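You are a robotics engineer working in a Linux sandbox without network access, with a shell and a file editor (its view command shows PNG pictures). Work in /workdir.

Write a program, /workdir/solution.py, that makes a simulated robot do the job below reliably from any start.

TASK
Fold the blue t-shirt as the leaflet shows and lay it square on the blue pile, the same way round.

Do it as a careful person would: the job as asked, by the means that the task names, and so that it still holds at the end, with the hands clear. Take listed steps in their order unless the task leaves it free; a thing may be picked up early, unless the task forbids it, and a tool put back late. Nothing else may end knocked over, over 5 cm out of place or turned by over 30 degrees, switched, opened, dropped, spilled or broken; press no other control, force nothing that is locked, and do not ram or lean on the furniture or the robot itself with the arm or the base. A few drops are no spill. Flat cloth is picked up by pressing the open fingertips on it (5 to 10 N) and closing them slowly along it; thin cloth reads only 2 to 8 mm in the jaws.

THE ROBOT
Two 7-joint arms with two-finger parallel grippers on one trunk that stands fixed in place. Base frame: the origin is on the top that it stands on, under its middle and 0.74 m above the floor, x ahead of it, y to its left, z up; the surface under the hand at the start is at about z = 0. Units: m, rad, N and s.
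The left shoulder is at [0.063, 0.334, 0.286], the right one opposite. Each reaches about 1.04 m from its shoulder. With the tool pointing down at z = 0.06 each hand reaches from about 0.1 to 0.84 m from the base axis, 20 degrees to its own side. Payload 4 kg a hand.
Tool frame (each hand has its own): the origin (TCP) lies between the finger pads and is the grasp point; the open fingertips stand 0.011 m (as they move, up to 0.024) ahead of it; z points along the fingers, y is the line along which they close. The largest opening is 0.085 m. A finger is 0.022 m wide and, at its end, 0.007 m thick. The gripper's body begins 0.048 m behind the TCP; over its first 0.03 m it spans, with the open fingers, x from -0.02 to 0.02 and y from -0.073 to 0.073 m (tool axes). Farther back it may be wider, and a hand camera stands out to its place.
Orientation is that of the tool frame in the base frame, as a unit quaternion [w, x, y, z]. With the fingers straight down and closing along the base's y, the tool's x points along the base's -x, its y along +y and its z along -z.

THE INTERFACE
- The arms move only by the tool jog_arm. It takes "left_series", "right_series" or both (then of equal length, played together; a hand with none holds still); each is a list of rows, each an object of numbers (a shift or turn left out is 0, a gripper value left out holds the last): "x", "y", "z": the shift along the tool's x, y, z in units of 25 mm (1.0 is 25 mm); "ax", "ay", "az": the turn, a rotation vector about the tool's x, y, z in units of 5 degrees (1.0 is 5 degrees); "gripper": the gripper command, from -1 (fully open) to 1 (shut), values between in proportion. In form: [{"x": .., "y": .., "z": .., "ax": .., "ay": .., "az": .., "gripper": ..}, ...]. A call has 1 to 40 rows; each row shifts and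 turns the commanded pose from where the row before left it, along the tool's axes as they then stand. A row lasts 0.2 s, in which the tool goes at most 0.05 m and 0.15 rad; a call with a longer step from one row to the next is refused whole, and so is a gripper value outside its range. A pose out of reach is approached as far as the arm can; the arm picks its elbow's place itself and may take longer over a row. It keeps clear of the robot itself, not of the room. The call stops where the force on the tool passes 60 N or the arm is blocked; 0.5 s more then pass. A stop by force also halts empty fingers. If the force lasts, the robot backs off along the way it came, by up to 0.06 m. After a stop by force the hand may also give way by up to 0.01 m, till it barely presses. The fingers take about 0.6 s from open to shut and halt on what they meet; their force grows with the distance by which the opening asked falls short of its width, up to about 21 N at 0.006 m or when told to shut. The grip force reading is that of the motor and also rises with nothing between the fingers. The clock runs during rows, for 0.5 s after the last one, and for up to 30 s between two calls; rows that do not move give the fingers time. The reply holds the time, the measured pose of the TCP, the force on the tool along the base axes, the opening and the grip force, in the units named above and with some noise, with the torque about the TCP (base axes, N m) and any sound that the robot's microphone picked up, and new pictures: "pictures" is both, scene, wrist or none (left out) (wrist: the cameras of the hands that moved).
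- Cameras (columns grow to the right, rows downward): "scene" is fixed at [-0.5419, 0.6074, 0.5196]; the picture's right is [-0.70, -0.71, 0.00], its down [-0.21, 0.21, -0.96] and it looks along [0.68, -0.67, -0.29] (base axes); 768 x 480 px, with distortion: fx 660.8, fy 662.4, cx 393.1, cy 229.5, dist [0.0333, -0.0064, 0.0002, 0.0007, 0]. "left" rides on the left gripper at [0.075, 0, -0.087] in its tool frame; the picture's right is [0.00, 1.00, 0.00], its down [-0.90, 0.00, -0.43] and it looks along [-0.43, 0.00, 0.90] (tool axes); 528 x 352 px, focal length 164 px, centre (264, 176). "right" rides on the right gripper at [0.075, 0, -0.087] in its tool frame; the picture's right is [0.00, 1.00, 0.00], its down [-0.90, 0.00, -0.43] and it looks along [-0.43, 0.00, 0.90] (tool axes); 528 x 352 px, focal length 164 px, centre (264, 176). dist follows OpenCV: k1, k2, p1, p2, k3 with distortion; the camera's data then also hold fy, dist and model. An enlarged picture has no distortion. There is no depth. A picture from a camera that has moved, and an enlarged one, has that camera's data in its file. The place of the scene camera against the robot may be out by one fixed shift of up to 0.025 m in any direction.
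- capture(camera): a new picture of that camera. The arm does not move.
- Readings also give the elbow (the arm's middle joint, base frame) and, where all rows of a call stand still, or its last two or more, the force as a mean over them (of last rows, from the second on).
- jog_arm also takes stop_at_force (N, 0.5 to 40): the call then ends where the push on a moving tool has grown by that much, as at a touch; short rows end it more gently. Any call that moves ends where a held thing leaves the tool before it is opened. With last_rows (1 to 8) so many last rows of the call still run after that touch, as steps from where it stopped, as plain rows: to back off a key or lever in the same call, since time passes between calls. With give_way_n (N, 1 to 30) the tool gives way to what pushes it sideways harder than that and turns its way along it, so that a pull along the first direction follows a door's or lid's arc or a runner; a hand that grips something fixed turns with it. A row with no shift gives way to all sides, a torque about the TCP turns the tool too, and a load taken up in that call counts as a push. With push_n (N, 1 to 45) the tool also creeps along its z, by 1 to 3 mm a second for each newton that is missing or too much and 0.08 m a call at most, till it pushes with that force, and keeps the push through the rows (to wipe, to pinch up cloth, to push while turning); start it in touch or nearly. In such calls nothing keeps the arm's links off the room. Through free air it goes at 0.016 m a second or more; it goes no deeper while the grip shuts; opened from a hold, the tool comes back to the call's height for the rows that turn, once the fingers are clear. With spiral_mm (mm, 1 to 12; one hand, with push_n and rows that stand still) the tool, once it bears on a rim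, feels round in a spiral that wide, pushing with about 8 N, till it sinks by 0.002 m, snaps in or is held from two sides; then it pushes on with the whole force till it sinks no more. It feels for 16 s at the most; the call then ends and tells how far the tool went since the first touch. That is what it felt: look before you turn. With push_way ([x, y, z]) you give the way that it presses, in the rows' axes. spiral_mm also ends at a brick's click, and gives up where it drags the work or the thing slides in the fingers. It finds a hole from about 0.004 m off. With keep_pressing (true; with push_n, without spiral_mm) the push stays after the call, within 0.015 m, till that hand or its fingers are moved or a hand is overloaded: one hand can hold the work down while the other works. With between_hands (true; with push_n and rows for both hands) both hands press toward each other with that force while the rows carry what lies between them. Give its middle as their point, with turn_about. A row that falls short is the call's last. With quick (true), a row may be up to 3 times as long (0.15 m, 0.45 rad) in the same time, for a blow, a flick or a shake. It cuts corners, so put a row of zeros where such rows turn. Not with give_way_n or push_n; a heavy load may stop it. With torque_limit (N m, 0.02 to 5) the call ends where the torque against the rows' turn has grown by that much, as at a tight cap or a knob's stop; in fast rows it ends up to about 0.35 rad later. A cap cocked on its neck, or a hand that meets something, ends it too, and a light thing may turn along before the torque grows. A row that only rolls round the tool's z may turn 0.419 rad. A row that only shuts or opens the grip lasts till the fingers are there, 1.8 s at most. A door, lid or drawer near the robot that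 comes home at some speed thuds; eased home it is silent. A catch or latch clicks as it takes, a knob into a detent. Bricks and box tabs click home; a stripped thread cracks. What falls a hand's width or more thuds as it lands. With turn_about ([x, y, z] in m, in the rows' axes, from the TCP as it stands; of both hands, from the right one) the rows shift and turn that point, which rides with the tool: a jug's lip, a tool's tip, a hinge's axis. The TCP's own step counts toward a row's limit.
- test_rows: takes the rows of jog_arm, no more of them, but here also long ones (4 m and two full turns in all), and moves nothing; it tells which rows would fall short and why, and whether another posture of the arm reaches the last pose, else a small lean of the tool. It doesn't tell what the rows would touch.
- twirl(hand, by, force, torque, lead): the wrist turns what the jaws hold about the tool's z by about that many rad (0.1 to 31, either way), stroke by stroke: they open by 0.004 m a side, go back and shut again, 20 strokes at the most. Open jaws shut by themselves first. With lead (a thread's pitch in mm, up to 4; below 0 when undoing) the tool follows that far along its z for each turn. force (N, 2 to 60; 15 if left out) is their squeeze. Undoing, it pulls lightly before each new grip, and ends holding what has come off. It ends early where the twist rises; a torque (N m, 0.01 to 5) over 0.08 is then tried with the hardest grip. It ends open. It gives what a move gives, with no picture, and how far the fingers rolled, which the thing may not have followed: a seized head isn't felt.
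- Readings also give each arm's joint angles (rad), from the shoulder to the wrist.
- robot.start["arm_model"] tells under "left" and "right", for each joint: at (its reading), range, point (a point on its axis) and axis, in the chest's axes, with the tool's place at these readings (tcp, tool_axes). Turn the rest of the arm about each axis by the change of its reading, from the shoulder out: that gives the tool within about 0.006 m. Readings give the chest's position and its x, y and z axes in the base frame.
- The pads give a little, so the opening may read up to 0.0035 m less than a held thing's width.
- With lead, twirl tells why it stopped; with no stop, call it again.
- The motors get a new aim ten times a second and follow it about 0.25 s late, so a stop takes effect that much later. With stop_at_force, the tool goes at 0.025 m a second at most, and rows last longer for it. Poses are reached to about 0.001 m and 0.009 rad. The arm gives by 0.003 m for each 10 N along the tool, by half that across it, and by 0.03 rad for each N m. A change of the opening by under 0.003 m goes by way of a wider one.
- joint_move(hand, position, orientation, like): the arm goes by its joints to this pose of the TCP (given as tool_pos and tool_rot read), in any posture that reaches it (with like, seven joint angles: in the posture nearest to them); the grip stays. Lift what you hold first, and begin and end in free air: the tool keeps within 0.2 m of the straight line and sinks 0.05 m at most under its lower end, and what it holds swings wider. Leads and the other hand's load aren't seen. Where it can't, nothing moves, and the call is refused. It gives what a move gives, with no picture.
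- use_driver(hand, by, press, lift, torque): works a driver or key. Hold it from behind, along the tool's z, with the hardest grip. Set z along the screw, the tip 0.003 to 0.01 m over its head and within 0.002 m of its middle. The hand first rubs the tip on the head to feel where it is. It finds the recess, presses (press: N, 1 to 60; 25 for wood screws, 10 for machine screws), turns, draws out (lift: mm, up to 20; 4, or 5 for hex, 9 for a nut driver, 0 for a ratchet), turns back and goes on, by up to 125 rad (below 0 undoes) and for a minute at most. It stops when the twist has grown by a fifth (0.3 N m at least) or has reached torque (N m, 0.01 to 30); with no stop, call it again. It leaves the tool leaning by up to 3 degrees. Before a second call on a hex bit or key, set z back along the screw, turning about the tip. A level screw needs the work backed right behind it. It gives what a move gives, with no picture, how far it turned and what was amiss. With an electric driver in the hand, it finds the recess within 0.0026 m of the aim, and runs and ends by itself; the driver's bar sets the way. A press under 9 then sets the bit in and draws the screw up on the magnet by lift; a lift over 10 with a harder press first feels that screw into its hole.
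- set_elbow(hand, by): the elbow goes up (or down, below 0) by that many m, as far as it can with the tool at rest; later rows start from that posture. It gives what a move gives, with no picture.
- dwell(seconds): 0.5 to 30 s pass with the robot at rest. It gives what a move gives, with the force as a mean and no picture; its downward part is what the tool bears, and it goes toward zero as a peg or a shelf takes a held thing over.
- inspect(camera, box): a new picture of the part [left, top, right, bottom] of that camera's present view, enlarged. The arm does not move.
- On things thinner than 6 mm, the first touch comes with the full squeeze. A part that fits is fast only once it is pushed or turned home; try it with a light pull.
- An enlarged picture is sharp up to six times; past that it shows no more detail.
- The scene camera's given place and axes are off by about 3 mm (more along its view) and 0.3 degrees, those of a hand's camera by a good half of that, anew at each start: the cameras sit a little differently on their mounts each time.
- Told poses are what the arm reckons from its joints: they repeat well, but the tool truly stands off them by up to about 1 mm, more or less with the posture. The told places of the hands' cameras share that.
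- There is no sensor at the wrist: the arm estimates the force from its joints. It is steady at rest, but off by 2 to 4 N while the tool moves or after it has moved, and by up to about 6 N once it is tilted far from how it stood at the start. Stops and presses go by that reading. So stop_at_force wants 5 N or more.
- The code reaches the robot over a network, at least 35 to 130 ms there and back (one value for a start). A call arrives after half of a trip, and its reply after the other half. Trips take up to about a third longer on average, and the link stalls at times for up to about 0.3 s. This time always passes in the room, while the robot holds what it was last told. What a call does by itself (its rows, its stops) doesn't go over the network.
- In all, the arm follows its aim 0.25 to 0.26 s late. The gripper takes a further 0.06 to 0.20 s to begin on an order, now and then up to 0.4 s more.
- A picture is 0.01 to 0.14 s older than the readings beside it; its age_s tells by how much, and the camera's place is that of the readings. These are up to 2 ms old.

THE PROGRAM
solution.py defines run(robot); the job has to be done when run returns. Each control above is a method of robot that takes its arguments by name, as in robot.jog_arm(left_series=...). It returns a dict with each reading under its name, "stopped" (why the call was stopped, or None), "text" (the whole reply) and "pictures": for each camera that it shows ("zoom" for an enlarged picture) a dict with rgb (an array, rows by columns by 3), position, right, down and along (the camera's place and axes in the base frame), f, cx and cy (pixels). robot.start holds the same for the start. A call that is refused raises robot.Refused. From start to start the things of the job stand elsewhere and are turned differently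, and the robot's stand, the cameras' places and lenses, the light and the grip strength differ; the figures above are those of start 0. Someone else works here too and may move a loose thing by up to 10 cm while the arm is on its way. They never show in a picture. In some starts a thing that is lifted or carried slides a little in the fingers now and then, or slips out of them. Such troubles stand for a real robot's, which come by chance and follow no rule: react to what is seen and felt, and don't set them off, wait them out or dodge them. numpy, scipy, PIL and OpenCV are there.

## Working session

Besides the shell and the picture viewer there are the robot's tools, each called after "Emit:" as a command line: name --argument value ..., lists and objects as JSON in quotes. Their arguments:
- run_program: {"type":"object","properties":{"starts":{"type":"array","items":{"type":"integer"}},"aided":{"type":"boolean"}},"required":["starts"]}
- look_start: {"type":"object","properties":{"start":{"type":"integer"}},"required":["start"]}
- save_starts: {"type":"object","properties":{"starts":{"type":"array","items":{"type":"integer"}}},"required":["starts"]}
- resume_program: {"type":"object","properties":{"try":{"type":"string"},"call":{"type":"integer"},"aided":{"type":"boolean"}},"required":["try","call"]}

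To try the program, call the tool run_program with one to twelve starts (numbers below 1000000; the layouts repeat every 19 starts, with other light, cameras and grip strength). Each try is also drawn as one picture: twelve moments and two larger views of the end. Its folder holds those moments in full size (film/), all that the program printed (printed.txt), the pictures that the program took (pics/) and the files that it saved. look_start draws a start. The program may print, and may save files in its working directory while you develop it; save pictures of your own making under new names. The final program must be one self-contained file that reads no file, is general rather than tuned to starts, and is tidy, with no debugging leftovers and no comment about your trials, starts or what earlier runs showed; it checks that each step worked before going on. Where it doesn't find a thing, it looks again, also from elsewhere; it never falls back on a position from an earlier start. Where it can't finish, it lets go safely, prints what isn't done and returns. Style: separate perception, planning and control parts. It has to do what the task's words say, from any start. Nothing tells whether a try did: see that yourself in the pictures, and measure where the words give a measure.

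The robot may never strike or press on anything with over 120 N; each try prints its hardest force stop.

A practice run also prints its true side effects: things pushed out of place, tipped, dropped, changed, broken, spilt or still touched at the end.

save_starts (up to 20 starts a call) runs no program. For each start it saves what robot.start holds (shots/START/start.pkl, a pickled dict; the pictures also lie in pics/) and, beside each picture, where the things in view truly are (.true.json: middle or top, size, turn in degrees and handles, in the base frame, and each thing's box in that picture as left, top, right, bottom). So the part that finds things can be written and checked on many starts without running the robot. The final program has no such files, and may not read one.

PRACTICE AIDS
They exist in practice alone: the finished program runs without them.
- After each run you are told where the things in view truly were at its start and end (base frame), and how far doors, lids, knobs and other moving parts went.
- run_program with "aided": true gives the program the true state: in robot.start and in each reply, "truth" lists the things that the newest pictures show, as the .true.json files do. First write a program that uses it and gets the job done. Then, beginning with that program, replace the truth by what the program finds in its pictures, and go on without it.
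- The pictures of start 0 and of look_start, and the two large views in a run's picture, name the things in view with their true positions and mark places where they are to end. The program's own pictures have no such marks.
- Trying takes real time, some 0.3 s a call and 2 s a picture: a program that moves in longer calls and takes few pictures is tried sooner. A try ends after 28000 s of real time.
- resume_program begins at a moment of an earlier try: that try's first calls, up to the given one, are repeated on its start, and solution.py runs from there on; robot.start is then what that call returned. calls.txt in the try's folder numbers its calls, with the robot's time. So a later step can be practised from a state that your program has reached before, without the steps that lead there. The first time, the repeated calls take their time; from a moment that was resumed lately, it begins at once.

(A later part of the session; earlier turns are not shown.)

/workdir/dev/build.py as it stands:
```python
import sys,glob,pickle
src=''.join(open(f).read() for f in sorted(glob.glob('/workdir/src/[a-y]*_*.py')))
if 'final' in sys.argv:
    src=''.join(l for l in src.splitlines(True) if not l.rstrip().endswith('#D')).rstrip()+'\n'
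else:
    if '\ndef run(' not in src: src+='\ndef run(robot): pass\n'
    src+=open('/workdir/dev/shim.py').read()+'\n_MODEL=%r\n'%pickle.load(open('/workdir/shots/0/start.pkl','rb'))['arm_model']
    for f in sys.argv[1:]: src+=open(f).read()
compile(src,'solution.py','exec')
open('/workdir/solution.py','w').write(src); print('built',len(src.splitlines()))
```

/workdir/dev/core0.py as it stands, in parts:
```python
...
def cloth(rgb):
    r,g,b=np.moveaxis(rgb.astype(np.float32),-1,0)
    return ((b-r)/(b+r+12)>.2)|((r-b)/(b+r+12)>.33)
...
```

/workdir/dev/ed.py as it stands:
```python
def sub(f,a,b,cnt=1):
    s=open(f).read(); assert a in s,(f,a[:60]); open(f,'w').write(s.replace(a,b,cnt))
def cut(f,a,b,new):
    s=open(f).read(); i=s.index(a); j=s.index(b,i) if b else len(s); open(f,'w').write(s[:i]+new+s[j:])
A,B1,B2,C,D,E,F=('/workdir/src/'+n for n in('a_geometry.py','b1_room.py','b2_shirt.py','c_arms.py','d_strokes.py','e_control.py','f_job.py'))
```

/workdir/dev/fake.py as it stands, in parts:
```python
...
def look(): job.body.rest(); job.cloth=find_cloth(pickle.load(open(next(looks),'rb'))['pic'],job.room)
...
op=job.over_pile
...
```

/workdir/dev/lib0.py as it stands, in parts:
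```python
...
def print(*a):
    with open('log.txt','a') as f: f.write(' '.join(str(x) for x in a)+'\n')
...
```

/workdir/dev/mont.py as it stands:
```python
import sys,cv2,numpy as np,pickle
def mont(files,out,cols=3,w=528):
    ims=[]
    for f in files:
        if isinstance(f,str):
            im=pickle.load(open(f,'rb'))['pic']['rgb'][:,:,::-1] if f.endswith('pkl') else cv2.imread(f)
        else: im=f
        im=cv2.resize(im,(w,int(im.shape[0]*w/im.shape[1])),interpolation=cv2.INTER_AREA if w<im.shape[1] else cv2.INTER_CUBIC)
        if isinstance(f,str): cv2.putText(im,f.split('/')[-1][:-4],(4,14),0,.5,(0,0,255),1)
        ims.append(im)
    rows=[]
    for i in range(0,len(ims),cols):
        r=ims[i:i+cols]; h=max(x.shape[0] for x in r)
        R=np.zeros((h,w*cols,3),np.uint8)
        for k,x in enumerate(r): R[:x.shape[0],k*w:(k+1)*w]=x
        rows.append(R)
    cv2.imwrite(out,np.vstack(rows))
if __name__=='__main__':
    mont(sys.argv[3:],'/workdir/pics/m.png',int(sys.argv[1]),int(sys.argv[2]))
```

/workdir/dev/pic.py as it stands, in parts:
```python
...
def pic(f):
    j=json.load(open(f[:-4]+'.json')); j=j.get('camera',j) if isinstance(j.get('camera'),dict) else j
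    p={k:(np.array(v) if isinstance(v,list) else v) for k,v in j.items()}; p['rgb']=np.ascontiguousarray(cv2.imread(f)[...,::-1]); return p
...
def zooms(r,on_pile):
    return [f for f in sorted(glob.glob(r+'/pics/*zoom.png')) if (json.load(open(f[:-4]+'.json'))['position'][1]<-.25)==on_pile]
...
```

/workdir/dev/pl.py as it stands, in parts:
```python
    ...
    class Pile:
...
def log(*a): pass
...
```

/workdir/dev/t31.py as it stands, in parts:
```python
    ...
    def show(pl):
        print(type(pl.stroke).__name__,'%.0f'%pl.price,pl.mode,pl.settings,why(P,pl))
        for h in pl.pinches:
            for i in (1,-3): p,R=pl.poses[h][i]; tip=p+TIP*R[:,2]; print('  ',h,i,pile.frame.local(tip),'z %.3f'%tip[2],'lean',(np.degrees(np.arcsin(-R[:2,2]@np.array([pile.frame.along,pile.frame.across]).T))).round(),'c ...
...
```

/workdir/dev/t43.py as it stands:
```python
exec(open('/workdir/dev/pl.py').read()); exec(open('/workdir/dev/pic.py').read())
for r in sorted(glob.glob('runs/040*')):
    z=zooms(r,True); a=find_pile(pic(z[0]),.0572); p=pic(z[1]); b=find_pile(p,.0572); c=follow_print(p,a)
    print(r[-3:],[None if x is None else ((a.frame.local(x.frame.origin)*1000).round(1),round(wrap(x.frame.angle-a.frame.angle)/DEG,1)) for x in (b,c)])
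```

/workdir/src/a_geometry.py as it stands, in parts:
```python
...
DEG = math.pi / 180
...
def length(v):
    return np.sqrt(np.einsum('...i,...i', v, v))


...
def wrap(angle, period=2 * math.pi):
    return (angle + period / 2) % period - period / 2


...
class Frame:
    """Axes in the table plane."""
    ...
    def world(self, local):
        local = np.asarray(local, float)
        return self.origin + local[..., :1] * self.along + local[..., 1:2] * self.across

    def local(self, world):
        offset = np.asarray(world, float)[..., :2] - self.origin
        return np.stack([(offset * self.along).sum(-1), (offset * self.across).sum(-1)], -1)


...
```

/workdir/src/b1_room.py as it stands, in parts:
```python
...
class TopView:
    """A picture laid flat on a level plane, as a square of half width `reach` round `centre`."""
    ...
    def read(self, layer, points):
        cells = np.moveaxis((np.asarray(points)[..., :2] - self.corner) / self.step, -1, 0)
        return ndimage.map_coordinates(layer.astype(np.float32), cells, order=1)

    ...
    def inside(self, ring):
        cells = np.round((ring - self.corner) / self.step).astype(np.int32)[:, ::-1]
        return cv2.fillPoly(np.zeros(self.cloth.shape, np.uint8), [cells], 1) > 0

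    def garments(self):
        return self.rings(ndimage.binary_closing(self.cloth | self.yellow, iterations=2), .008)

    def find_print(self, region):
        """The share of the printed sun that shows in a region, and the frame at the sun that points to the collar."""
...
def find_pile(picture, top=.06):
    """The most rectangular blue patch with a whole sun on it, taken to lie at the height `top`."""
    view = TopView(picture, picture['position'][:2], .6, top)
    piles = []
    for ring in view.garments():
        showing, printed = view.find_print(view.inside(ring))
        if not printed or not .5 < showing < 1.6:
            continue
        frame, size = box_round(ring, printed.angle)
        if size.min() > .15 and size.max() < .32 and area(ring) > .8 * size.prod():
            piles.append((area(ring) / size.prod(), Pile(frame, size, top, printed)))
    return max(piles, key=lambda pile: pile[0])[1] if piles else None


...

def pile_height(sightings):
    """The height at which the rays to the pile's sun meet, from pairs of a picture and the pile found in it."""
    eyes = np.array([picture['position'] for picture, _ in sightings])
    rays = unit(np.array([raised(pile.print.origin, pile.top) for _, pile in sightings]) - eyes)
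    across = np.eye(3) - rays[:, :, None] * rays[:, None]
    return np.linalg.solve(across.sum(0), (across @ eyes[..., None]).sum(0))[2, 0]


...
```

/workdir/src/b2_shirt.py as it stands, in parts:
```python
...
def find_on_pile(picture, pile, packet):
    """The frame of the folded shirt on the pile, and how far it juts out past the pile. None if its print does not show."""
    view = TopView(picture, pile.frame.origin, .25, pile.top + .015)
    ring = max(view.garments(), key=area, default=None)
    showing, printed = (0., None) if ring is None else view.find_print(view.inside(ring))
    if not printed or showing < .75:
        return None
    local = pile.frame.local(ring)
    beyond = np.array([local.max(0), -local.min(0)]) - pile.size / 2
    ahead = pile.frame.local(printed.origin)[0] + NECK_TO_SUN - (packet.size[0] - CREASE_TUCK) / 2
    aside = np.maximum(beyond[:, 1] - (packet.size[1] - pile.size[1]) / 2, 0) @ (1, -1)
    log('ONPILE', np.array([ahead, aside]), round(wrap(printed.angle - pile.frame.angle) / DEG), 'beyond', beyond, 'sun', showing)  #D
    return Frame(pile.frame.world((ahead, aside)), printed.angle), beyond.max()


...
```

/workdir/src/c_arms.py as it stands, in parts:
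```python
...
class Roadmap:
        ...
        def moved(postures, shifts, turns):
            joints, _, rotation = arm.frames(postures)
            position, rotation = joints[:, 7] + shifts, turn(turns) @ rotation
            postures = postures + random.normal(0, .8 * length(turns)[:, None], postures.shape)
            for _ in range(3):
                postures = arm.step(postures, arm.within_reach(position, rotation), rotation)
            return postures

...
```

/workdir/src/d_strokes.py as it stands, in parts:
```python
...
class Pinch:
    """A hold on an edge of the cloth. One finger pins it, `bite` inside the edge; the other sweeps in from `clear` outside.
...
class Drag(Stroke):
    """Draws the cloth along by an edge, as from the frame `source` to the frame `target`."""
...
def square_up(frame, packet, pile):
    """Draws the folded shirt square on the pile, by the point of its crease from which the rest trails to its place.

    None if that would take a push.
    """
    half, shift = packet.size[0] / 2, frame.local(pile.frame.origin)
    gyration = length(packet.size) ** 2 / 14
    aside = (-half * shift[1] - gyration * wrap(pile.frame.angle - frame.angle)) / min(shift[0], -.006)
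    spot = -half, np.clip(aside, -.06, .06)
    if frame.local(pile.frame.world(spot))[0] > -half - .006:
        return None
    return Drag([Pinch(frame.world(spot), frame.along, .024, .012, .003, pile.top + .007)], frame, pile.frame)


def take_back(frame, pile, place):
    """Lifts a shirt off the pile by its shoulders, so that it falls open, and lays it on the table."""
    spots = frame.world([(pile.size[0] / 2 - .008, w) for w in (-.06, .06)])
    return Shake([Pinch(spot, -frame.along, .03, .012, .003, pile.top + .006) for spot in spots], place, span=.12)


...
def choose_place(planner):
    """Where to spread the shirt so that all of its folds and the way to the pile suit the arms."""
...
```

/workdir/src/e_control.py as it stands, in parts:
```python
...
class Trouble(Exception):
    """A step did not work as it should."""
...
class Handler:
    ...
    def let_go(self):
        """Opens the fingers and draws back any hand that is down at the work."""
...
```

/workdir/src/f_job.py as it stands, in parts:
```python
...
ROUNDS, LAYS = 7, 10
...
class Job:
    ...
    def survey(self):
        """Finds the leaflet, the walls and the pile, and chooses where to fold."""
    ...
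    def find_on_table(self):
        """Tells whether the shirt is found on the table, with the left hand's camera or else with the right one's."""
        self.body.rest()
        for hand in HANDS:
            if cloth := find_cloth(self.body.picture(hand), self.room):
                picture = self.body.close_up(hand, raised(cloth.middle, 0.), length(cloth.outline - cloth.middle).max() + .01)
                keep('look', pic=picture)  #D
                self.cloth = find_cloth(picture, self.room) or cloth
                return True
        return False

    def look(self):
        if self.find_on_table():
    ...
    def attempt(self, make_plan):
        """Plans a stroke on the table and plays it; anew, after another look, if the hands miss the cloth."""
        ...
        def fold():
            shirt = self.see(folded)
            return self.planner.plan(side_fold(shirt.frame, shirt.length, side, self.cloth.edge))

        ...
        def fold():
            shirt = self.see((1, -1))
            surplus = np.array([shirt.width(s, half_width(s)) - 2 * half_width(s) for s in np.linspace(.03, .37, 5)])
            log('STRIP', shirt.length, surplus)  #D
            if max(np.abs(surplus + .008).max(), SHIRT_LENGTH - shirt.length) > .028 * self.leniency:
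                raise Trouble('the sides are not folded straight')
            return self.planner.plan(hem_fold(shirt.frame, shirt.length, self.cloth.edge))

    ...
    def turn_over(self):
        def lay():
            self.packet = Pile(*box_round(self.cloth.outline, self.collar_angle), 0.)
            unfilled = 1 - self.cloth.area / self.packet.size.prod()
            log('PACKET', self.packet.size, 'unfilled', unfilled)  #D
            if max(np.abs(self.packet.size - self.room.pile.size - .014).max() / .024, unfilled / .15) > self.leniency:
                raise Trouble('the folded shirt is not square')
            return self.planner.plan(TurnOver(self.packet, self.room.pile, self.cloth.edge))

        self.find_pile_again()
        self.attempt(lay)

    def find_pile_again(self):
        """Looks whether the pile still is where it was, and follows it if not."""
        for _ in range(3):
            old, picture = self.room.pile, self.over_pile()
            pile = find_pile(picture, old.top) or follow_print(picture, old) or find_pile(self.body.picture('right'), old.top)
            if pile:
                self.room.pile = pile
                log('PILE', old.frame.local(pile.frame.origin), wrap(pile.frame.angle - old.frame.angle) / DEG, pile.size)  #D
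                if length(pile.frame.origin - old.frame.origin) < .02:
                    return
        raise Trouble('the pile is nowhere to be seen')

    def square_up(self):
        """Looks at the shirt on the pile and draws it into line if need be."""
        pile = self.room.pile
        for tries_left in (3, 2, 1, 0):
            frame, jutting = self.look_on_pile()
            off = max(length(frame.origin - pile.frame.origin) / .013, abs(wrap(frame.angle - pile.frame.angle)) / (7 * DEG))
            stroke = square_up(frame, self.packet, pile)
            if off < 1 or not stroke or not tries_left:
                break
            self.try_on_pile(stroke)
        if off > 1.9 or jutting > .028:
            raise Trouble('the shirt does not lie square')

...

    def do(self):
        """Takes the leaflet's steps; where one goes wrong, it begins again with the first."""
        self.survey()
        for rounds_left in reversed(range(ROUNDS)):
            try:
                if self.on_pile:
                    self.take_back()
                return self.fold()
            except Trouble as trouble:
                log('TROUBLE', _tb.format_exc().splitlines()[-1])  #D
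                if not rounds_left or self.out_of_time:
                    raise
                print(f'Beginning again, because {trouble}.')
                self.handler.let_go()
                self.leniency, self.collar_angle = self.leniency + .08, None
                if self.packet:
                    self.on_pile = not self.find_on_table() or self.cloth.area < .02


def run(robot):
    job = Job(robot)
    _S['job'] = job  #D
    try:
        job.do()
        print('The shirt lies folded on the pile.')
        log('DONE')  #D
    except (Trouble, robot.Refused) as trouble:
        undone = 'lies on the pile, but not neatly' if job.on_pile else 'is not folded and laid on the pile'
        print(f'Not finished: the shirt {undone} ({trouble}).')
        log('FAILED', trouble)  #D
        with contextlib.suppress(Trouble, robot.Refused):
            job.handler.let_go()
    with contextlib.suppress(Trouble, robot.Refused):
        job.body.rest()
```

```bash
cd /workdir && cat > /tmp/e3.py <<'EOF'
exec(open('/workdir/dev/ed.py').read())
sub(D,'''    half, shift = packet.size[0] / 2, frame.local(pile.frame.origin)
    gyration = length(packet.size) ** 2 / 14
    aside = (-half * shift[1] - gyration * wrap(pile.frame.angle - frame.angle)) / min(shift[0], -.006)
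''','''    half, bite, shift = packet.size[0] / 2, .024, frame.local(pile.frame.origin)
    gyration = length(packet.size) ** 2 / 14
    aside = ((half - bite) * shift[1] + gyration * wrap(pile.frame.angle - frame.angle)) / (Drag.SLACK - min(shift[0], 0))
''')
sub(D,"Pinch(frame.world(spot), frame.along, .024, .012,","Pinch(frame.world(spot), frame.along, bite, .012,")
sub(B2,'''    """The frame of the folded shirt on the pile, and how far it juts out past the pile. None if its print does not show."""
''','''    """The frame of the folded shirt on the pile, and how far it juts out past the pile. None if its print does not show.

    A side that lies within the pile's outline cannot be told from it; then the shirt's known width stands in.
    """
''')
sub(B2,'''    aside = np.maximum(beyond[:, 1] - (packet.size[1] - pile.size[1]) / 2, 0) @ (1, -1)
''','''    sides, surplus = beyond[:, 1], packet.size[1] - pile.size[1] + packet.size[0] / 2 * abs(printed.along @ pile.frame.across)
    aside = np.where(sides < .003, np.minimum(sides, surplus - sides[::-1]), sides) @ (.5, -.5)
''')
sub(F,'''            off = max(length(frame.origin - pile.frame.origin) / .013, abs(wrap(frame.angle - pile.frame.angle)) / (7 * DEG))
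''','''            turned = abs(wrap(frame.angle - pile.frame.angle))
            off = max(length(frame.origin - pile.frame.origin) / .013, turned / (7 * DEG), jutting / .025)
''')
sub(F,'''        self.find_pile_again()
        self.attempt(lay)
''','''        if not self.find_pile_again():
            raise Trouble('the pile is nowhere to be seen')
        self.attempt(lay)
''')
sub(F,'''and follows it if not."""''','''and follows it if not. Tells whether it is found."""''')
sub(F,'''                    return
        raise Trouble('the pile is nowhere to be seen')

    def square''','''                    return True
        return False

    def square''')
cut(F,"    def do(self):","def run(robot):",'''    def take_stock(self):
        """Gets ready to begin again: the shirt may be on the pile by now, or the pile may have been moved."""
        self.handler.let_go()
        self.leniency, self.collar_angle = self.leniency + .08, None
        if self.packet:
            self.on_pile = not self.find_on_table() or self.cloth.area < .02
        if self.on_pile:
            self.take_back()
        before = self.room.pile.frame.origin
        if self.find_pile_again() and length(self.room.pile.frame.origin - before) > .02:
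            self.place, self.stage = choose_place(self.planner), None

    def do(self):
        """Takes the leaflet's steps; where one goes wrong, it begins again with the first."""
        self.survey()
        for rounds_done in range(ROUNDS):
            try:
                if rounds_done:
                    self.take_stock()
                return self.fold()
            except Trouble as trouble:
                log('TROUBLE', _tb.format_exc().splitlines()[-1])  #D
                if rounds_done == ROUNDS - 1 or self.out_of_time:
                    raise
                print(f'Beginning again, because {trouble}.')


''')
cut(B1,"    for ring in view.garments():\n        showing, printed = view.find_print(view.inside(ring))\n        if printed and .7","def pile_height",'''    prints = [view.find_print(view.inside(ring)) for ring in view.garments()]
    showing, printed = max(prints, key=lambda found: found[0], default=(0., None))
    if not printed or showing < .9:
        return None
    middle = printed.world(pile.print.local(pile.frame.origin))
    return Pile(Frame(middle, pile.frame.angle + wrap(printed.angle - pile.print.angle)), pile.size, pile.top, printed)


''')
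EOF
python /tmp/e3.py; python dev/t43.py | cut -c1-120; cat > dev/t47.py <<'E'
exec(open('/workdir/dev/pl.py').read()); exec(open('/workdir/dev/pic.py').read())
import re
for r in sorted(glob.glob('runs/040*')):
    z=zooms(r,True); L=open(r+'/log.txt').read(); pk=re.findall(r'PACKET (\[.*?\])',L); k=L.count('ONPILE')
    if not k: continue
    a=find_pile(pic(z[-k-1]),.0572); packet=Pile(None,np.array(eval(pk[-1])),0)
    v=TopView(pic(z[-k-1]),a.frame.origin,.3,a.top); sh=max(v.find_print(v.inside(g))[0] for g in v.garments())
    for f in z[-k:]:
        fr,j=find_on_pile(pic(f),a,packet); s=square_up(fr,packet,a)
        print(r[-3:],'sun %.2f'%sh,(a.frame.local(fr.origin)*1000).round(),round(wrap(fr.angle-a.frame.angle)/DEG),round(j*1000),s and (fr.local(s.pinches[0].edge)*1000).round())
E
python dev/t47.py
```

```text
267 [(array([-4.3, -1.1]), np.float64(3.2)), (array([-4.3, -0.7]), np.float64(3.2))]
269 [(array([-0.3, -0.2]), np.float64(-0.0)), (array([ 0.1, -0.2]), np.float64(-0.2))]
271 [(array([-0. ,  0.6]), np.float64(-0.0)), (array([0.1, 0.3]), np.float64(0.0))]
273 [(array([-0.2, -0.5]), np.float64(0.4)), (array([ 0.1, -0.3]), np.float64(-0.1))]
275 [None, (array([ 0.1, -0.1]), np.float64(0.1))]
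276 [(array([-0.4, -0.1]), np.float64(-0.3)), (array([-0.2, -0.4]), np.float64(0.1))]
277 [(array([-0.3,  0.2]), np.float64(-0.3)), (array([-0.1, -0.1]), np.float64(-0.2))]
281 [(array([-0. ,  0.2]), np.float64(0.0)), (array([0. , 0.4]), np.float64(0.1))]
283 [(array([ 0.3, -0.1]), np.float64(-0.2)), (array([ 0. , -0.1]), np.float64(-0.2))]
284 [(array([ 0.4, -0.6]), np.float64(0.0)), (array([ 0.3, -0.2]), np.float64(0.0))]
295 [(array([-0.6, -0.2]), np.float64(-0.0)), (array([-0.1, -0. ]), np.float64(0.1))]
296 [(array([-0.2,  0.7]), np.float64(-0.6)), (array([0.1, 0.2]), np.float64(0.0))]
267 sun 1.14 [-14.   4.] 0 16 None
269 sun 1.13 [51.  1.] -1 38 [-112.   -1.]
269 sun 1.13 [-3. -3.] -2 14 None
271 sun 1.13 [4. 2.] 2 13 None
273 sun 1.13 [ 4. -2.] -2 16 None
276 sun 1.13 [ 1. 10.] 4 21 [-109.  -60.]
276 sun 1.13 [-4. 10.] 3 24 None
277 sun 1.12 [46.  8.] 5 38 [-112.  -15.]
277 sun 1.12 [  5. -16.] -3 24 [-112.   60.]
277 sun 1.12 [-2. -3.] -5 22 None
281 sun 1.14 [5. 8.] 0 14 None
283 sun 1.14 [ 6. 12.] 2 13 [-110.  -60.]
283 sun 1.14 [-5.  0.] 2 15 None
284 sun 1.13 [2. 3.] 2 13 None
295 sun 1.13 [40. -5.] -4 27 [-110.   13.]
295 sun 1.13 [-0. 11.] 4 26 None
296 sun 1.13 [48. -4.] -2 37 [-112.    6.]
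296 sun 1.13 [-1.  4.] 3 12 None
```

```bash
cd /workdir && python dev/build.py final && awk 'length>130{print FILENAME": "FNR": "length}' solution.py; wc -l solution.py; grep -n "log(\|keep(\|#D\|_tb\|_S\[" solution.py; python - <<'E'
import ast,re,collections
s=open('/workdir/solution.py').read(); t=ast.parse(s); w=collections.Counter(re.findall(r'\w+',s))
for n in ast.walk(t):
    names=[n.name] if isinstance(n,(ast.FunctionDef,ast.ClassDef)) else [n.id] if isinstance(n,ast.Name) else [a.asname or a.name for a in n.names] if isinstance(n,(ast.Import,ast.ImportFrom)) else [n.attr] if isinstance(n,ast.Attribute) and isinstance(n.ctx,ast.Store) else []
    for x in names:
        if w[x]==1 and x not in dir(__builtins__): print('once',x)
E
cat dev/fake.py | head -60; time python dev/fake.py 025_start53 2>&1 | tail -15
```

```text
built 2013
2013 solution.py
308:        shade = np.log(ndimage.gaussian_filter(view.light, .8) + .02)
382:        shade = np.log(self.view.light + .02)
# runs the Job against a kinematic stand-in, with recorded pictures, to catch coding errors
exec(open('/workdir/dev/pl.py').read())
def log(*a):
    if a[0].isupper(): print(*[np.round(x,3).tolist() if isinstance(x,(float,np.ndarray)) else x for x in a][:3 if a[0]=='PLAN' else 9])
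class R:
    class Refused(Exception): pass
    def __init__(s,d):
        s.start=pickle.load(open(f"/workdir/shots/{int(d.split('start')[1])%19}/start.pkl",'rb')); st=s.start
        s.arms={h:Arm(st['arm_model'][h],st['chest position'],st['chest axes']) for h in HANDS}; s.q={h:np.array(st[h+'_joint angles']) for h in HANDS}; s.g=dict(left=.085,right=.085)
    def rep(s):
        r=dict(stopped=None,text='',clock=0)
        for h in HANDS:
            p,Ro=s.arms[h].pose(s.q[h]); r.update({h+'_tool_pos':p,h+'_tool_rot':np.roll(Rotation.from_matrix(Ro).as_quat(),1),h+'_finger_gap':max(s.g[h],.005),h+'_joint angles':s.q[h],h+'_wrist_force':[0,0,0]})
        return r
    def jog_arm(s,**k):
        for h in HANDS:
            p,Ro=s.arms[h].pose(s.q[h])
            for r in k.get(h+'_series',[]):
                d=np.array([r['x'],r['y'],r['z']])*.025; a=np.array([r['ax'],r['ay'],r['az']])*5*DEG; assert length(d)<=.05 and length(a)<=.15
                p=p+Ro@d; Ro=Ro@turn(a)
                for _ in range(3): s.q[h]=s.arms[h].step(s.q[h][None],p[None],Ro[None])[0]
                if 'gripper' in r: s.g[h]=(1-r['gripper'])*.0425
        return s.rep()
    def joint_move(s,hand,like,**k): s.q[hand]=np.array(like); return s.rep()
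    def capture(s,camera,box=None): return dict(pictures={camera:s.start['pictures'][camera]})
    inspect=capture
d=sys.argv[1]; r=R(d); job=Job(r); P,job.place=from_run(d); job.room.__dict__.update(P.room.__dict__)
looks=iter(sorted(glob.glob(f'/workdir/runs/{d}/*look.pkl'))) if len(sys.argv)<3 else iter([f'/workdir/runs/{d}/{int(n):03d}_look.pkl' for n in sys.argv[2:]])
import traceback as _tb
def look(): job.body.rest(); job.cloth=find_cloth(pickle.load(open(next(looks),'rb'))['pic'],job.room)
job.look=look; job.survey=lambda:None; edge_shift=lambda *a:0.
op=job.over_pile
fin=iter([load(d+'/*room.pkl')['pics'][-1]]+[load(f)['pics'][0] for f in('029_start53/007_final.pkl','029_start53/010_final.pkl','028_start53/007_final.pkl','031_start53/006_final.pkl')])
def over(): op(); return next(fin)
job.over_pile=over
job.do(); job.over_pile=lambda:load('028_start53/007_final.pkl')['pics'][0]; job.take_back(); job.handler.let_go()
PLAN TurnOver cost 6.6 strain 0.05
GRIP [0.005, 0.005]
ONPILE [0.04, 0.007] 5 beyond [[0.026, 0.02], [-0.004, 0.005]] sun 1.154
PLAN Drag cost 13.3 strain 0.08
GRIP [0.005]
ONPILE [0.009, 0.007] 10 beyond [[0.018, 0.019], [0.008, 0.005]] sun 1.144
PLAN Drag cost 11.1 strain 0.08
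GRIP [0.005]
ONPILE [0.017, -0.004] 1 beyond [[0.012, 0.006], [-0.003, 0.014]] sun 1.25
PLAN Drag cost 13.4 strain 0.08
GRIP [0.005]
ONPILE [0.005, 0.002] 1 beyond [[0.014, 0.017], [0.007, 0.013]] sun 1.216
ONPILE [0.017, -0.004] 1 beyond [[0.012, 0.006], [-0.003, 0.014]] sun 1.25
PLAN Shake cost 9.3 strain 0.05
GRIP [0.005, 0.005]
real	0m42.662s
user	0m42.318s
sys	0m0.548s
```

```bash
cd /workdir && sed '$d' dev/fake.py > dev/fake2.py && cat >> dev/fake2.py <<'E'
exec(open('/workdir/dev/pic.py').read())
z=zooms('runs/040_start275',True); job.room.pile=find_pile(pic(z[0]),.057)
def over(): op(); return pic(z[1])
job.over_pile=over; job.take_stock(); print(job.leniency,job.room.pile.frame.origin)
job.packet=job.room.pile; job.find_on_table=lambda:look() or True
job.room.pile.frame.origin=job.room.pile.frame.origin+.03; job.room.pile.print.origin=job.room.pile.print.origin+.03; job.take_stock(); print(job.on_pile,job.room.pile.frame.origin,job.place.angle/DEG,job.stage)
E
time python dev/fake2.py 040_start275 | tail; rm -rf bak/src_041; cp -r src bak/src_041; cp solution.py bak/final_041.py; sed -n 1,40p solution.py; grep -n "#" solution.py | grep -v "====" | cut -c1-150
```

```text
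PILE [0.0, -0.0] 0.018 [0.216, 0.178]
1.08 [ 0.452 -0.524]
PILE [-0.041, -0.01] 0.012 [0.216, 0.178]
PILE [0.0, -0.0] -0.064 [0.216, 0.178]
False [ 0.452 -0.524] 251.08855338727014 None
"""Fold a crumpled t-shirt as the leaflet shows and lay it square on the pile.

Perception turns hand-camera pictures into top views of the table and finds the walls, the leaflet, the pile and the
shirt in them. Planning fits two-handed strokes to the arms and the room. Control plays them. The job at the end of the
file takes the leaflet's steps in turn and looks at the result of each.

Units are m, rad and s, in the base frame. A place on the shirt is (s, w): s runs from the hem to the collar and w across,
from the middle line.
"""
import contextlib
import functools
import heapq
import itertools
import math
from dataclasses import dataclass, field

import cv2
import numpy as np
from scipy import ndimage
from scipy.spatial import cKDTree
from scipy.spatial.transform import Rotation

# ======================================================================================================================
# Geometry
# ======================================================================================================================

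HANDS = ('left', 'right')
DEG = math.pi / 180
UP = np.array([0., 0., 1.])


def length(v):
    return np.sqrt(np.einsum('...i,...i', v, v))


def unit(v):
    v = np.asarray(v, float)
    return v / np.maximum(length(v), 1e-9)[..., None]


24:# Geometry
119:# The things of the job
122:# One half of the flat shirt's outline, from the hem round the sleeve to the collar.
127:# The leaflet's depth, width and height as it stands, and the lean of its card.
138:# Perception: pictures and the room
141:# The blue figures on the leaflet's card: from where to where up the card, and from where to where to its left.
336:# Perception: the shirt
340:# How much shorter the folded shirt is for having been pinched at its crease.
558:# Planning: the arms and the room
563:# Spheres that cover a hand and its wrist: x, y, z in the tool frame, and the radius.
568:# Spheres that cover an arm: their shares of the shoulder, the elbow and the wrist, the offset along the elbow's axis, the radius.
574:# The robot picks its elbow's place itself, so the links may stray this far from their planned places.
576:# Nearer than this to a joint's stop, the robot swings its elbow away.
579:# The robot's fixed parts as capsules (end, end, radius): the mast with its foot, bracket and head, and the arms' columns.
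583:# Where the hands wait. From there the left camera overlooks the table in front of the robot.
803:# Planning: strokes
913:    # For each round of the search: how many options stay in it, and how hard strains count.
1255:# Planning: the leaflet's steps as strokes
1258:# Where the hands need room on each side of the shirt, to lay it and to fold it.
1410:# Control
1739:# The job
1743:# After so many seconds the shirt is not spread again.
1745:# Further views for what is not found at once: the hand, and the lean of its wrist in degrees.
1761:    # Looking
1843:    # The leaflet's steps
real	0m19.179s
user	0m19.157s
sys	0m0.246s
```

Emit:
run_program --starts '[304,305,306,307,308,309,310,311,312,313,314,315]' --aided false

```text
start 304: the program ran to its end; ended at 542 s after 199 calls; force stops 0; side effects: none; picture: runs/041_start304/film.png
truly, at the start (base frame, m): blue t-shirt middle [0.209, -0.053, 0.026], its own corners (two of the hem, then the upper outer ends) [[0.226, -0.061, 0.001], [0.197, -0.001, 0.001], [0.179, 0.037, 0.005], [0.268, -0.132, 0.001]], the middle of its top edge [0.219, 0.062, 0.001], 24% lying open; leaflet middle [0.479, -0.477, 0.133], turned -89.0 degrees; folded blue t-shirt middle [0.136, -0.566, 0.052], turned -64.0 degrees; folded blue t-shirt middle [0.146, -0.568, 0.031], turned -63.0 degrees; folded blue t-shirt middle [0.138, -0.566, 0.01], turned -66.0 degrees
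truly, at the end (base frame, m): blue t-shirt middle [0.122, -0.566, 0.076], its own corners (two of the hem, then the upper outer ends) [[0.165, -0.462, 0.068], [0.232, -0.557, 0.071], [0.208, -0.583, 0.075], [0.117, -0.504, 0.074]], the middle of its top edge [0.218, -0.508, 0.064], 28% lying open; leaflet middle [0.479, -0.477, 0.133], turned -89.0 degrees
The shirt lies folded on the pile.

start 305: the program ran to its end; ended at 769 s after 266 calls; force stops 0; side effects: none; picture: runs/041_start305/film.png
truly, at the start (base frame, m): blue t-shirt middle [0.19, -0.152, 0.026], its own corners (two of the hem, then the upper outer ends) [[0.204, -0.139, 0.001], [0.137, -0.144, 0.001], [0.095, -0.148, 0.005], [0.285, -0.125, 0.001]], the middle of its top edge [0.087, -0.102, 0.001], 24% lying open; folded blue t-shirt middle [0.406, -0.399, 0.052], turned -58.0 degrees; folded blue t-shirt middle [0.42, -0.4, 0.031], turned -57.0 degrees; folded blue t-shirt middle [0.41, -0.397, 0.01], turned -60.0 degrees; leaflet middle [0.637, -0.228, 0.133], turned -44.0 degrees
truly, at the end (base frame, m): blue t-shirt middle [0.402, -0.411, 0.075], its own corners (two of the hem, then the upper outer ends) [[0.459, -0.303, 0.071], [0.508, -0.388, 0.075], [0.433, -0.421, 0.071], [0.408, -0.387, 0.087]], the middle of its top edge [0.496, -0.363, 0.073], 28% lying open; folded blue t-shirt middle [0.406, -0.399, 0.052], turned -58.0 degrees; folded blue t-shirt middle [0.42, -0.4, 0.031], turned -57.0 degrees
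The shirt lies folded on the pile.

start 306: the program ran to its end; ended at 388 s after 137 calls; force stops 0; side effects: none; picture: runs/041_start306/film.png
truly, at the start (base frame, m): blue t-shirt middle [0.146, -0.177, 0.026], its own corners (two of the hem, then the upper outer ends) [[0.162, -0.167, 0.001], [0.096, -0.158, 0.001], [0.054, -0.154, 0.005], [0.244, -0.169, 0.001]], the middle of its top edge [0.054, -0.107, 0.001], 24% lying open; folded blue t-shirt middle [0.424, -0.446, 0.052], turned -66.0 degrees; folded blue t-shirt middle [0.433, -0.445, 0.031], turned -65.0 degrees; folded blue t-shirt middle [0.424, -0.442, 0.01], turned -67.0 degrees; leaflet middle [0.709, -0.317, 0.133], turned -43.0 degrees
truly, at the end (base frame, m): blue t-shirt middle [0.418, -0.455, 0.076], its own corners (two of the hem, then the upper outer ends) [[0.485, -0.387, 0.068], [0.521, -0.459, 0.068], [0.481, -0.461, 0.079], [0.423, -0.401, 0.086]], the middle of its top edge [0.518, -0.401, 0.064], 27% lying open; folded blue t-shirt middle [0.422, -0.449, 0.052], turned -66.0 degrees; folded blue t-shirt middle [0.433, -0.445, 0.031], turned -65.0 degrees
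The shirt lies folded on the pile.

start 307: the program ran to its end; ended at 438 s after 152 calls; force stops 0; side effects: none; picture: runs/041_start307/film.png
truly, at the start (base frame, m): blue t-shirt middle [0.137, -0.124, 0.026], its own corners (two of the hem, then the upper outer ends) [[0.153, -0.133, 0.001], [0.128, -0.071, 0.001], [0.111, -0.033, 0.005], [0.192, -0.206, 0.001]], the middle of its top edge [0.153, -0.01, 0.001], 24% lying open; leaflet middle [0.447, -0.425, 0.133], turned -97.0 degrees; folded blue t-shirt middle [0.061, -0.564, 0.052], turned -99.0 degrees; folded blue t-shirt middle [0.071, -0.574, 0.031], turned -98.0 degrees; folded blue t-shirt middle [0.065, -0.568, 0.01], turned -101.0 degrees
truly, at the end (base frame, m): blue t-shirt middle [0.053, -0.559, 0.075], its own corners (two of the hem, then the upper outer ends) [[0.146, -0.52, 0.071], [0.152, -0.624, 0.072], [0.107, -0.63, 0.075], [0.078, -0.514, 0.071]], the middle of its top edge [0.163, -0.576, 0.064], 28% lying open; leaflet middle [0.447, -0.425, 0.133], turned -97.0 degrees
The shirt lies folded on the pile.

start 308: the program ran to its end; ended at 500 s after 175 calls; force stops 0; side effects: none; picture: runs/041_start308/film.png
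truly, at the start (base frame, m): blue t-shirt middle [0.221, -0.147, 0.026], its own corners (two of the hem, then the upper outer ends) [[0.24, -0.146, 0.001], [0.187, -0.105, 0.001], [0.153, -0.08, 0.005], [0.309, -0.19, 0.001]], the middle of its top edge [0.177, -0.04, 0.001], 24% lying open; folded blue t-shirt middle [0.432, -0.504, 0.052], turned -54.0 degrees; folded blue t-shirt middle [0.445, -0.503, 0.031], turned -52.0 degrees; folded blue t-shirt middle [0.438, -0.504, 0.01], turned -55.0 degrees; leaflet middle [0.623, -0.301, 0.133], turned -46.0 degrees
truly, at the end (base frame, m): blue t-shirt middle [0.42, -0.503, 0.075], its own corners (two of the hem, then the upper outer ends) [[0.441, -0.388, 0.067], [0.499, -0.466, 0.077], [0.479, -0.514, 0.072], [0.414, -0.454, 0.075]], the middle of its top edge [0.508, -0.428, 0.064], 30% lying open; folded blue t-shirt middle [0.431, -0.504, 0.052], turned -54.0 degrees; folded blue t-shirt middle [0.445, -0.503, 0.031], turned -52.0 degrees; folded blue t-shirt middle [0.438, -0.504, 0.01], turned -55.0 degrees
The shirt lies folded on the pile.

start 309: the program ran to its end; ended at 587 s after 198 calls; force stops 0; side effects: none; picture: runs/041_start309/film.png
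truly, at the start (base frame, m): blue t-shirt middle [0.215, -0.159, 0.026], its own corners (two of the hem, then the upper outer ends) [[0.23, -0.148, 0.001], [0.164, -0.141, 0.001], [0.122, -0.138, 0.005], [0.313, -0.149, 0.001]], the middle of its top edge [0.122, -0.091, 0.001], 24% lying open; folded blue t-shirt middle [0.399, -0.437, 0.052], turned -44.0 degrees; folded blue t-shirt middle [0.408, -0.428, 0.031], turned -43.0 degrees; folded blue t-shirt middle [0.4, -0.432, 0.01], turned -45.0 degrees; leaflet middle [0.679, -0.307, 0.133], turned -35.0 degrees
truly, at the end (base frame, m): blue t-shirt middle [0.401, -0.446, 0.075], its own corners (two of the hem, then the upper outer ends) [[0.441, -0.363, 0.068], [0.528, -0.437, 0.068], [0.497, -0.435, 0.078], [0.395, -0.388, 0.075]], the middle of its top edge [0.471, -0.355, 0.064], 28% lying open; folded blue t-shirt middle [0.399, -0.437, 0.052], turned -44.0 degrees; folded blue t-shirt middle [0.408, -0.428, 0.031], turned -43.0 degrees
The shirt lies folded on the pile.

start 310: the program ran to its end; ended at 513 s after 173 calls; force stops 0; side effects: none; picture: runs/041_start310/film.png
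truly, at the start (base frame, m): blue t-shirt middle [0.198, -0.113, 0.026], its own corners (two of the hem, then the upper outer ends) [[0.216, -0.109, 0.001], [0.158, -0.077, 0.001], [0.12, -0.058, 0.005], [0.292, -0.142, 0.001]], the middle of its top edge [0.138, -0.014, 0.001], 24% lying open; folded blue t-shirt middle [0.418, -0.47, 0.052], turned -18.0 degrees; folded blue t-shirt middle [0.426, -0.464, 0.031], turned -17.0 degrees; folded blue t-shirt middle [0.419, -0.468, 0.01], turned -19.0 degrees; leaflet middle [0.717, -0.339, 0.133], turned -43.0 degrees
truly, at the end (base frame, m): blue t-shirt middle [0.41, -0.485, 0.076], its own corners (two of the hem, then the upper outer ends) [[0.408, -0.386, 0.074], [0.487, -0.412, 0.07], [0.474, -0.44, 0.075], [0.377, -0.455, 0.072]], the middle of its top edge [0.436, -0.373, 0.064], 26% lying open; folded blue t-shirt middle [0.418, -0.47, 0.052], turned -18.0 degrees; folded blue t-shirt middle [0.426, -0.464, 0.031], turned -17.0 degrees; folded blue t-shirt middle [0.419, -0.468, 0.01], turned -19.0 degrees
The shirt lies folded on the pile.

start 311: the program ran to its end; ended at 1303 s after 470 calls; force stops 0; side effects: shirt pile was pushed out of place; picture: runs/041_start311/film.png
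truly, at the start (base frame, m): blue t-shirt middle [0.242, -0.038, 0.026], its own corners (two of the hem, then the upper outer ends) [[0.26, -0.043, 0.001], [0.22, 0.011, 0.001], [0.195, 0.044, 0.005], [0.315, -0.104, 0.001]], the middle of its top edge [0.229, 0.076, 0.001], 24% lying open; leaflet middle [0.466, -0.44, 0.133], turned -97.0 degrees
truly, at the end (base frame, m): blue t-shirt middle [0.287, 0.031, 0.006], its own corners (two of the hem, then the upper outer ends) [[0.305, 0.306, 0.003], [0.524, 0.096, 0.007], [0.359, -0.166, 0.001], [0.117, 0.059, 0.001]], the middle of its top edge [0.183, -0.089, 0.002], 85% lying open; leaflet middle [0.466, -0.44, 0.133], turned -97.0 degrees
truly, parts that move: order box lid flap turns from 90 (shut) to 0 (open) degrees: 0 at the start, 0 to 0 on the way, 0 at the end
Beginning again, because the shirt does not lie square.
Not finished: the shirt is not folded and laid on the pile (the shirt will not lie flat).

start 312: the program ran to its end; ended at 596 s after 212 calls; force stops 0; side effects: none; picture: runs/041_start312/film.png
truly, at the start (base frame, m): blue t-shirt middle [0.236, -0.145, 0.026], its own corners (two of the hem, then the upper outer ends) [[0.254, -0.14, 0.001], [0.192, -0.115, 0.001], [0.153, -0.1, 0.005], [0.333, -0.164, 0.001]], the middle of its top edge [0.166, -0.054, 0.001], 24% lying open; folded blue t-shirt middle [0.511, -0.522, 0.052], turned -33.0 degrees; leaflet middle [0.583, -0.173, 0.133], turned -47.0 degrees; folded blue t-shirt middle [0.516, -0.51, 0.031], turned -32.0 degrees; folded blue t-shirt middle [0.508, -0.511, 0.01], turned -35.0 degrees
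truly, at the end (base frame, m): blue t-shirt middle [0.507, -0.537, 0.076], its own corners (two of the hem, then the upper outer ends) [[0.511, -0.453, 0.068], [0.625, -0.485, 0.073], [0.529, -0.474, 0.081], [0.485, -0.459, 0.079]], the middle of its top edge [0.583, -0.452, 0.064], 28% lying open; folded blue t-shirt middle [0.511, -0.522, 0.052], turned -33.0 degrees
The shirt lies folded on the pile.

start 313: the program ran to its end; ended at 867 s after 272 calls; force stops 0; side effects: none; picture: runs/041_start313/film.png
truly, at the start (base frame, m): blue t-shirt middle [0.121, -0.162, 0.026], its own corners (two of the hem, then the upper outer ends) [[0.137, -0.152, 0.001], [0.071, -0.144, 0.001], [0.029, -0.139, 0.005], [0.22, -0.154, 0.001]], the middle of its top edge [0.029, -0.092, 0.001], 24% lying open; folded blue t-shirt middle [0.455, -0.523, 0.052], turned -60.0 degrees; folded blue t-shirt middle [0.467, -0.524, 0.031], turned -58.0 degrees; folded blue t-shirt middle [0.458, -0.521, 0.01], turned -61.0 degrees; leaflet middle [0.597, -0.17, 0.133], turned -36.0 degrees
truly, at the end (base frame, m): blue t-shirt middle [0.444, -0.532, 0.076], its own corners (two of the hem, then the upper outer ends) [[0.507, -0.448, 0.064], [0.564, -0.531, 0.073], [0.483, -0.51, 0.085], [0.452, -0.472, 0.077]], the middle of its top edge [0.534, -0.47, 0.064], 26% lying open; folded blue t-shirt middle [0.454, -0.523, 0.052], turned -60.0 degrees; folded blue t-shirt middle [0.467, -0.524, 0.031], turned -58.0 degrees
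The shirt lies folded on the pile.

start 314: the program ran to its end; ended at 823 s after 265 calls; force stops 0; side effects: none; picture: runs/041_start314/film.png
truly, at the start (base frame, m): blue t-shirt middle [0.145, -0.066, 0.026], its own corners (two of the hem, then the upper outer ends) [[0.164, -0.065, 0.001], [0.11, -0.026, 0.001], [0.075, -0.002, 0.005], [0.235, -0.106, 0.001]], the middle of its top edge [0.098, 0.039, 0.001], 24% lying open; leaflet middle [0.419, -0.426, 0.133], turned -74.0 degrees
truly, at the end (base frame, m): blue t-shirt middle [0.084, -0.587, 0.076], its own corners (two of the hem, then the upper outer ends) [[0.18, -0.574, 0.064], [0.145, -0.682, 0.067], [0.1, -0.703, 0.071], [0.14, -0.624, 0.071]], the middle of its top edge [0.199, -0.615, 0.057], 30% lying open; leaflet middle [0.419, -0.426, 0.133], turned -74.0 degrees
The shirt lies folded on the pile.

start 315: the program ran to its end; ended at 424 s after 150 calls; force stops 0; side effects: none; picture: runs/041_start315/film.png
truly, at the start (base frame, m): blue t-shirt middle [0.193, -0.165, 0.026], its own corners (two of the hem, then the upper outer ends) [[0.21, -0.173, 0.001], [0.183, -0.112, 0.001], [0.165, -0.074, 0.005], [0.251, -0.245, 0.001]], the middle of its top edge [0.206, -0.05, 0.001], 24% lying open; leaflet middle [0.387, -0.605, 0.133], turned -89.0 degrees
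truly, at the end (base frame, m): blue t-shirt middle [0.093, -0.549, 0.076], its own corners (two of the hem, then the upper outer ends) [[0.194, -0.538, 0.073], [0.175, -0.659, 0.066], [0.133, -0.638, 0.081], [0.106, -0.527, 0.078]], the middle of its top edge [0.201, -0.577, 0.058], 27% lying open; leaflet middle [0.387, -0.605, 0.133], turned -89.0 degrees
The shirt lies folded on the pile.
```

```bash
cd /workdir && python dev/meas.py 041
```

```text
304 228 edges(collar,crease,left,right) [  4.   4.  14. -10.] size-pile [-1.  5.] fill 0.88 box 6 print 4 [-4.  3.]
305 303 edges(collar,crease,left,right) [-9.  2.  3. 17.] size-pile [-7. 21.] fill 0.85 box -2 print -2 [-18. -15.]
306 161 edges(collar,crease,left,right) [ -2.   2. -10.   4.] size-pile [-5. -7.] fill 0.88 box 3 print 5 [-3.  1.]
307 178 edges(collar,crease,left,right) [ 3.  8. 12. -2.] size-pile [ 2. 13.] fill 0.85 box 7 print 4 [-12.  -1.]
308 203 edges(collar,crease,left,right) [ 4.  1. 20. -0.] size-pile [ 4. 10.] fill 0.88 box 6 print 3 [-10.   4.]
309 229 edges(collar,crease,left,right) [ 6. -1.  2. 15.] size-pile [-0. 18.] fill 0.83 box 6 print 3 [-0.  5.]
310 203 edges(collar,crease,left,right) [-11.  12.   4.  -7.] size-pile [-0. -2.] fill 0.87 box 2 print 1 [-16.  13.]
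311 366 edges(collar,crease,left,right) [  7.   2.  70. -30.] size-pile [-11.  37.] fill 0.80 box -21 print -22 [-11.  66.]
312 242 edges(collar,crease,left,right) [-6. 11. -3. 15.] size-pile [ 3. 12.] fill 0.86 box 2 print -2 [ -8. -21.]
313 306 edges(collar,crease,left,right) [-2.  9. -1.  4.] size-pile [-0.  2.] fill 0.88 box 4 print 2 [-18.   9.]
314 298 edges(collar,crease,left,right) [14. -8. 16. 10.] size-pile [ 3. 23.] fill 0.85 box 5 print 3 [-0. 19.]
315 176 edges(collar,crease,left,right) [11. -8. 14. -2.] size-pile [ 2. 10.] fill 0.85 box 4 print 1 [-8.  9.]
```

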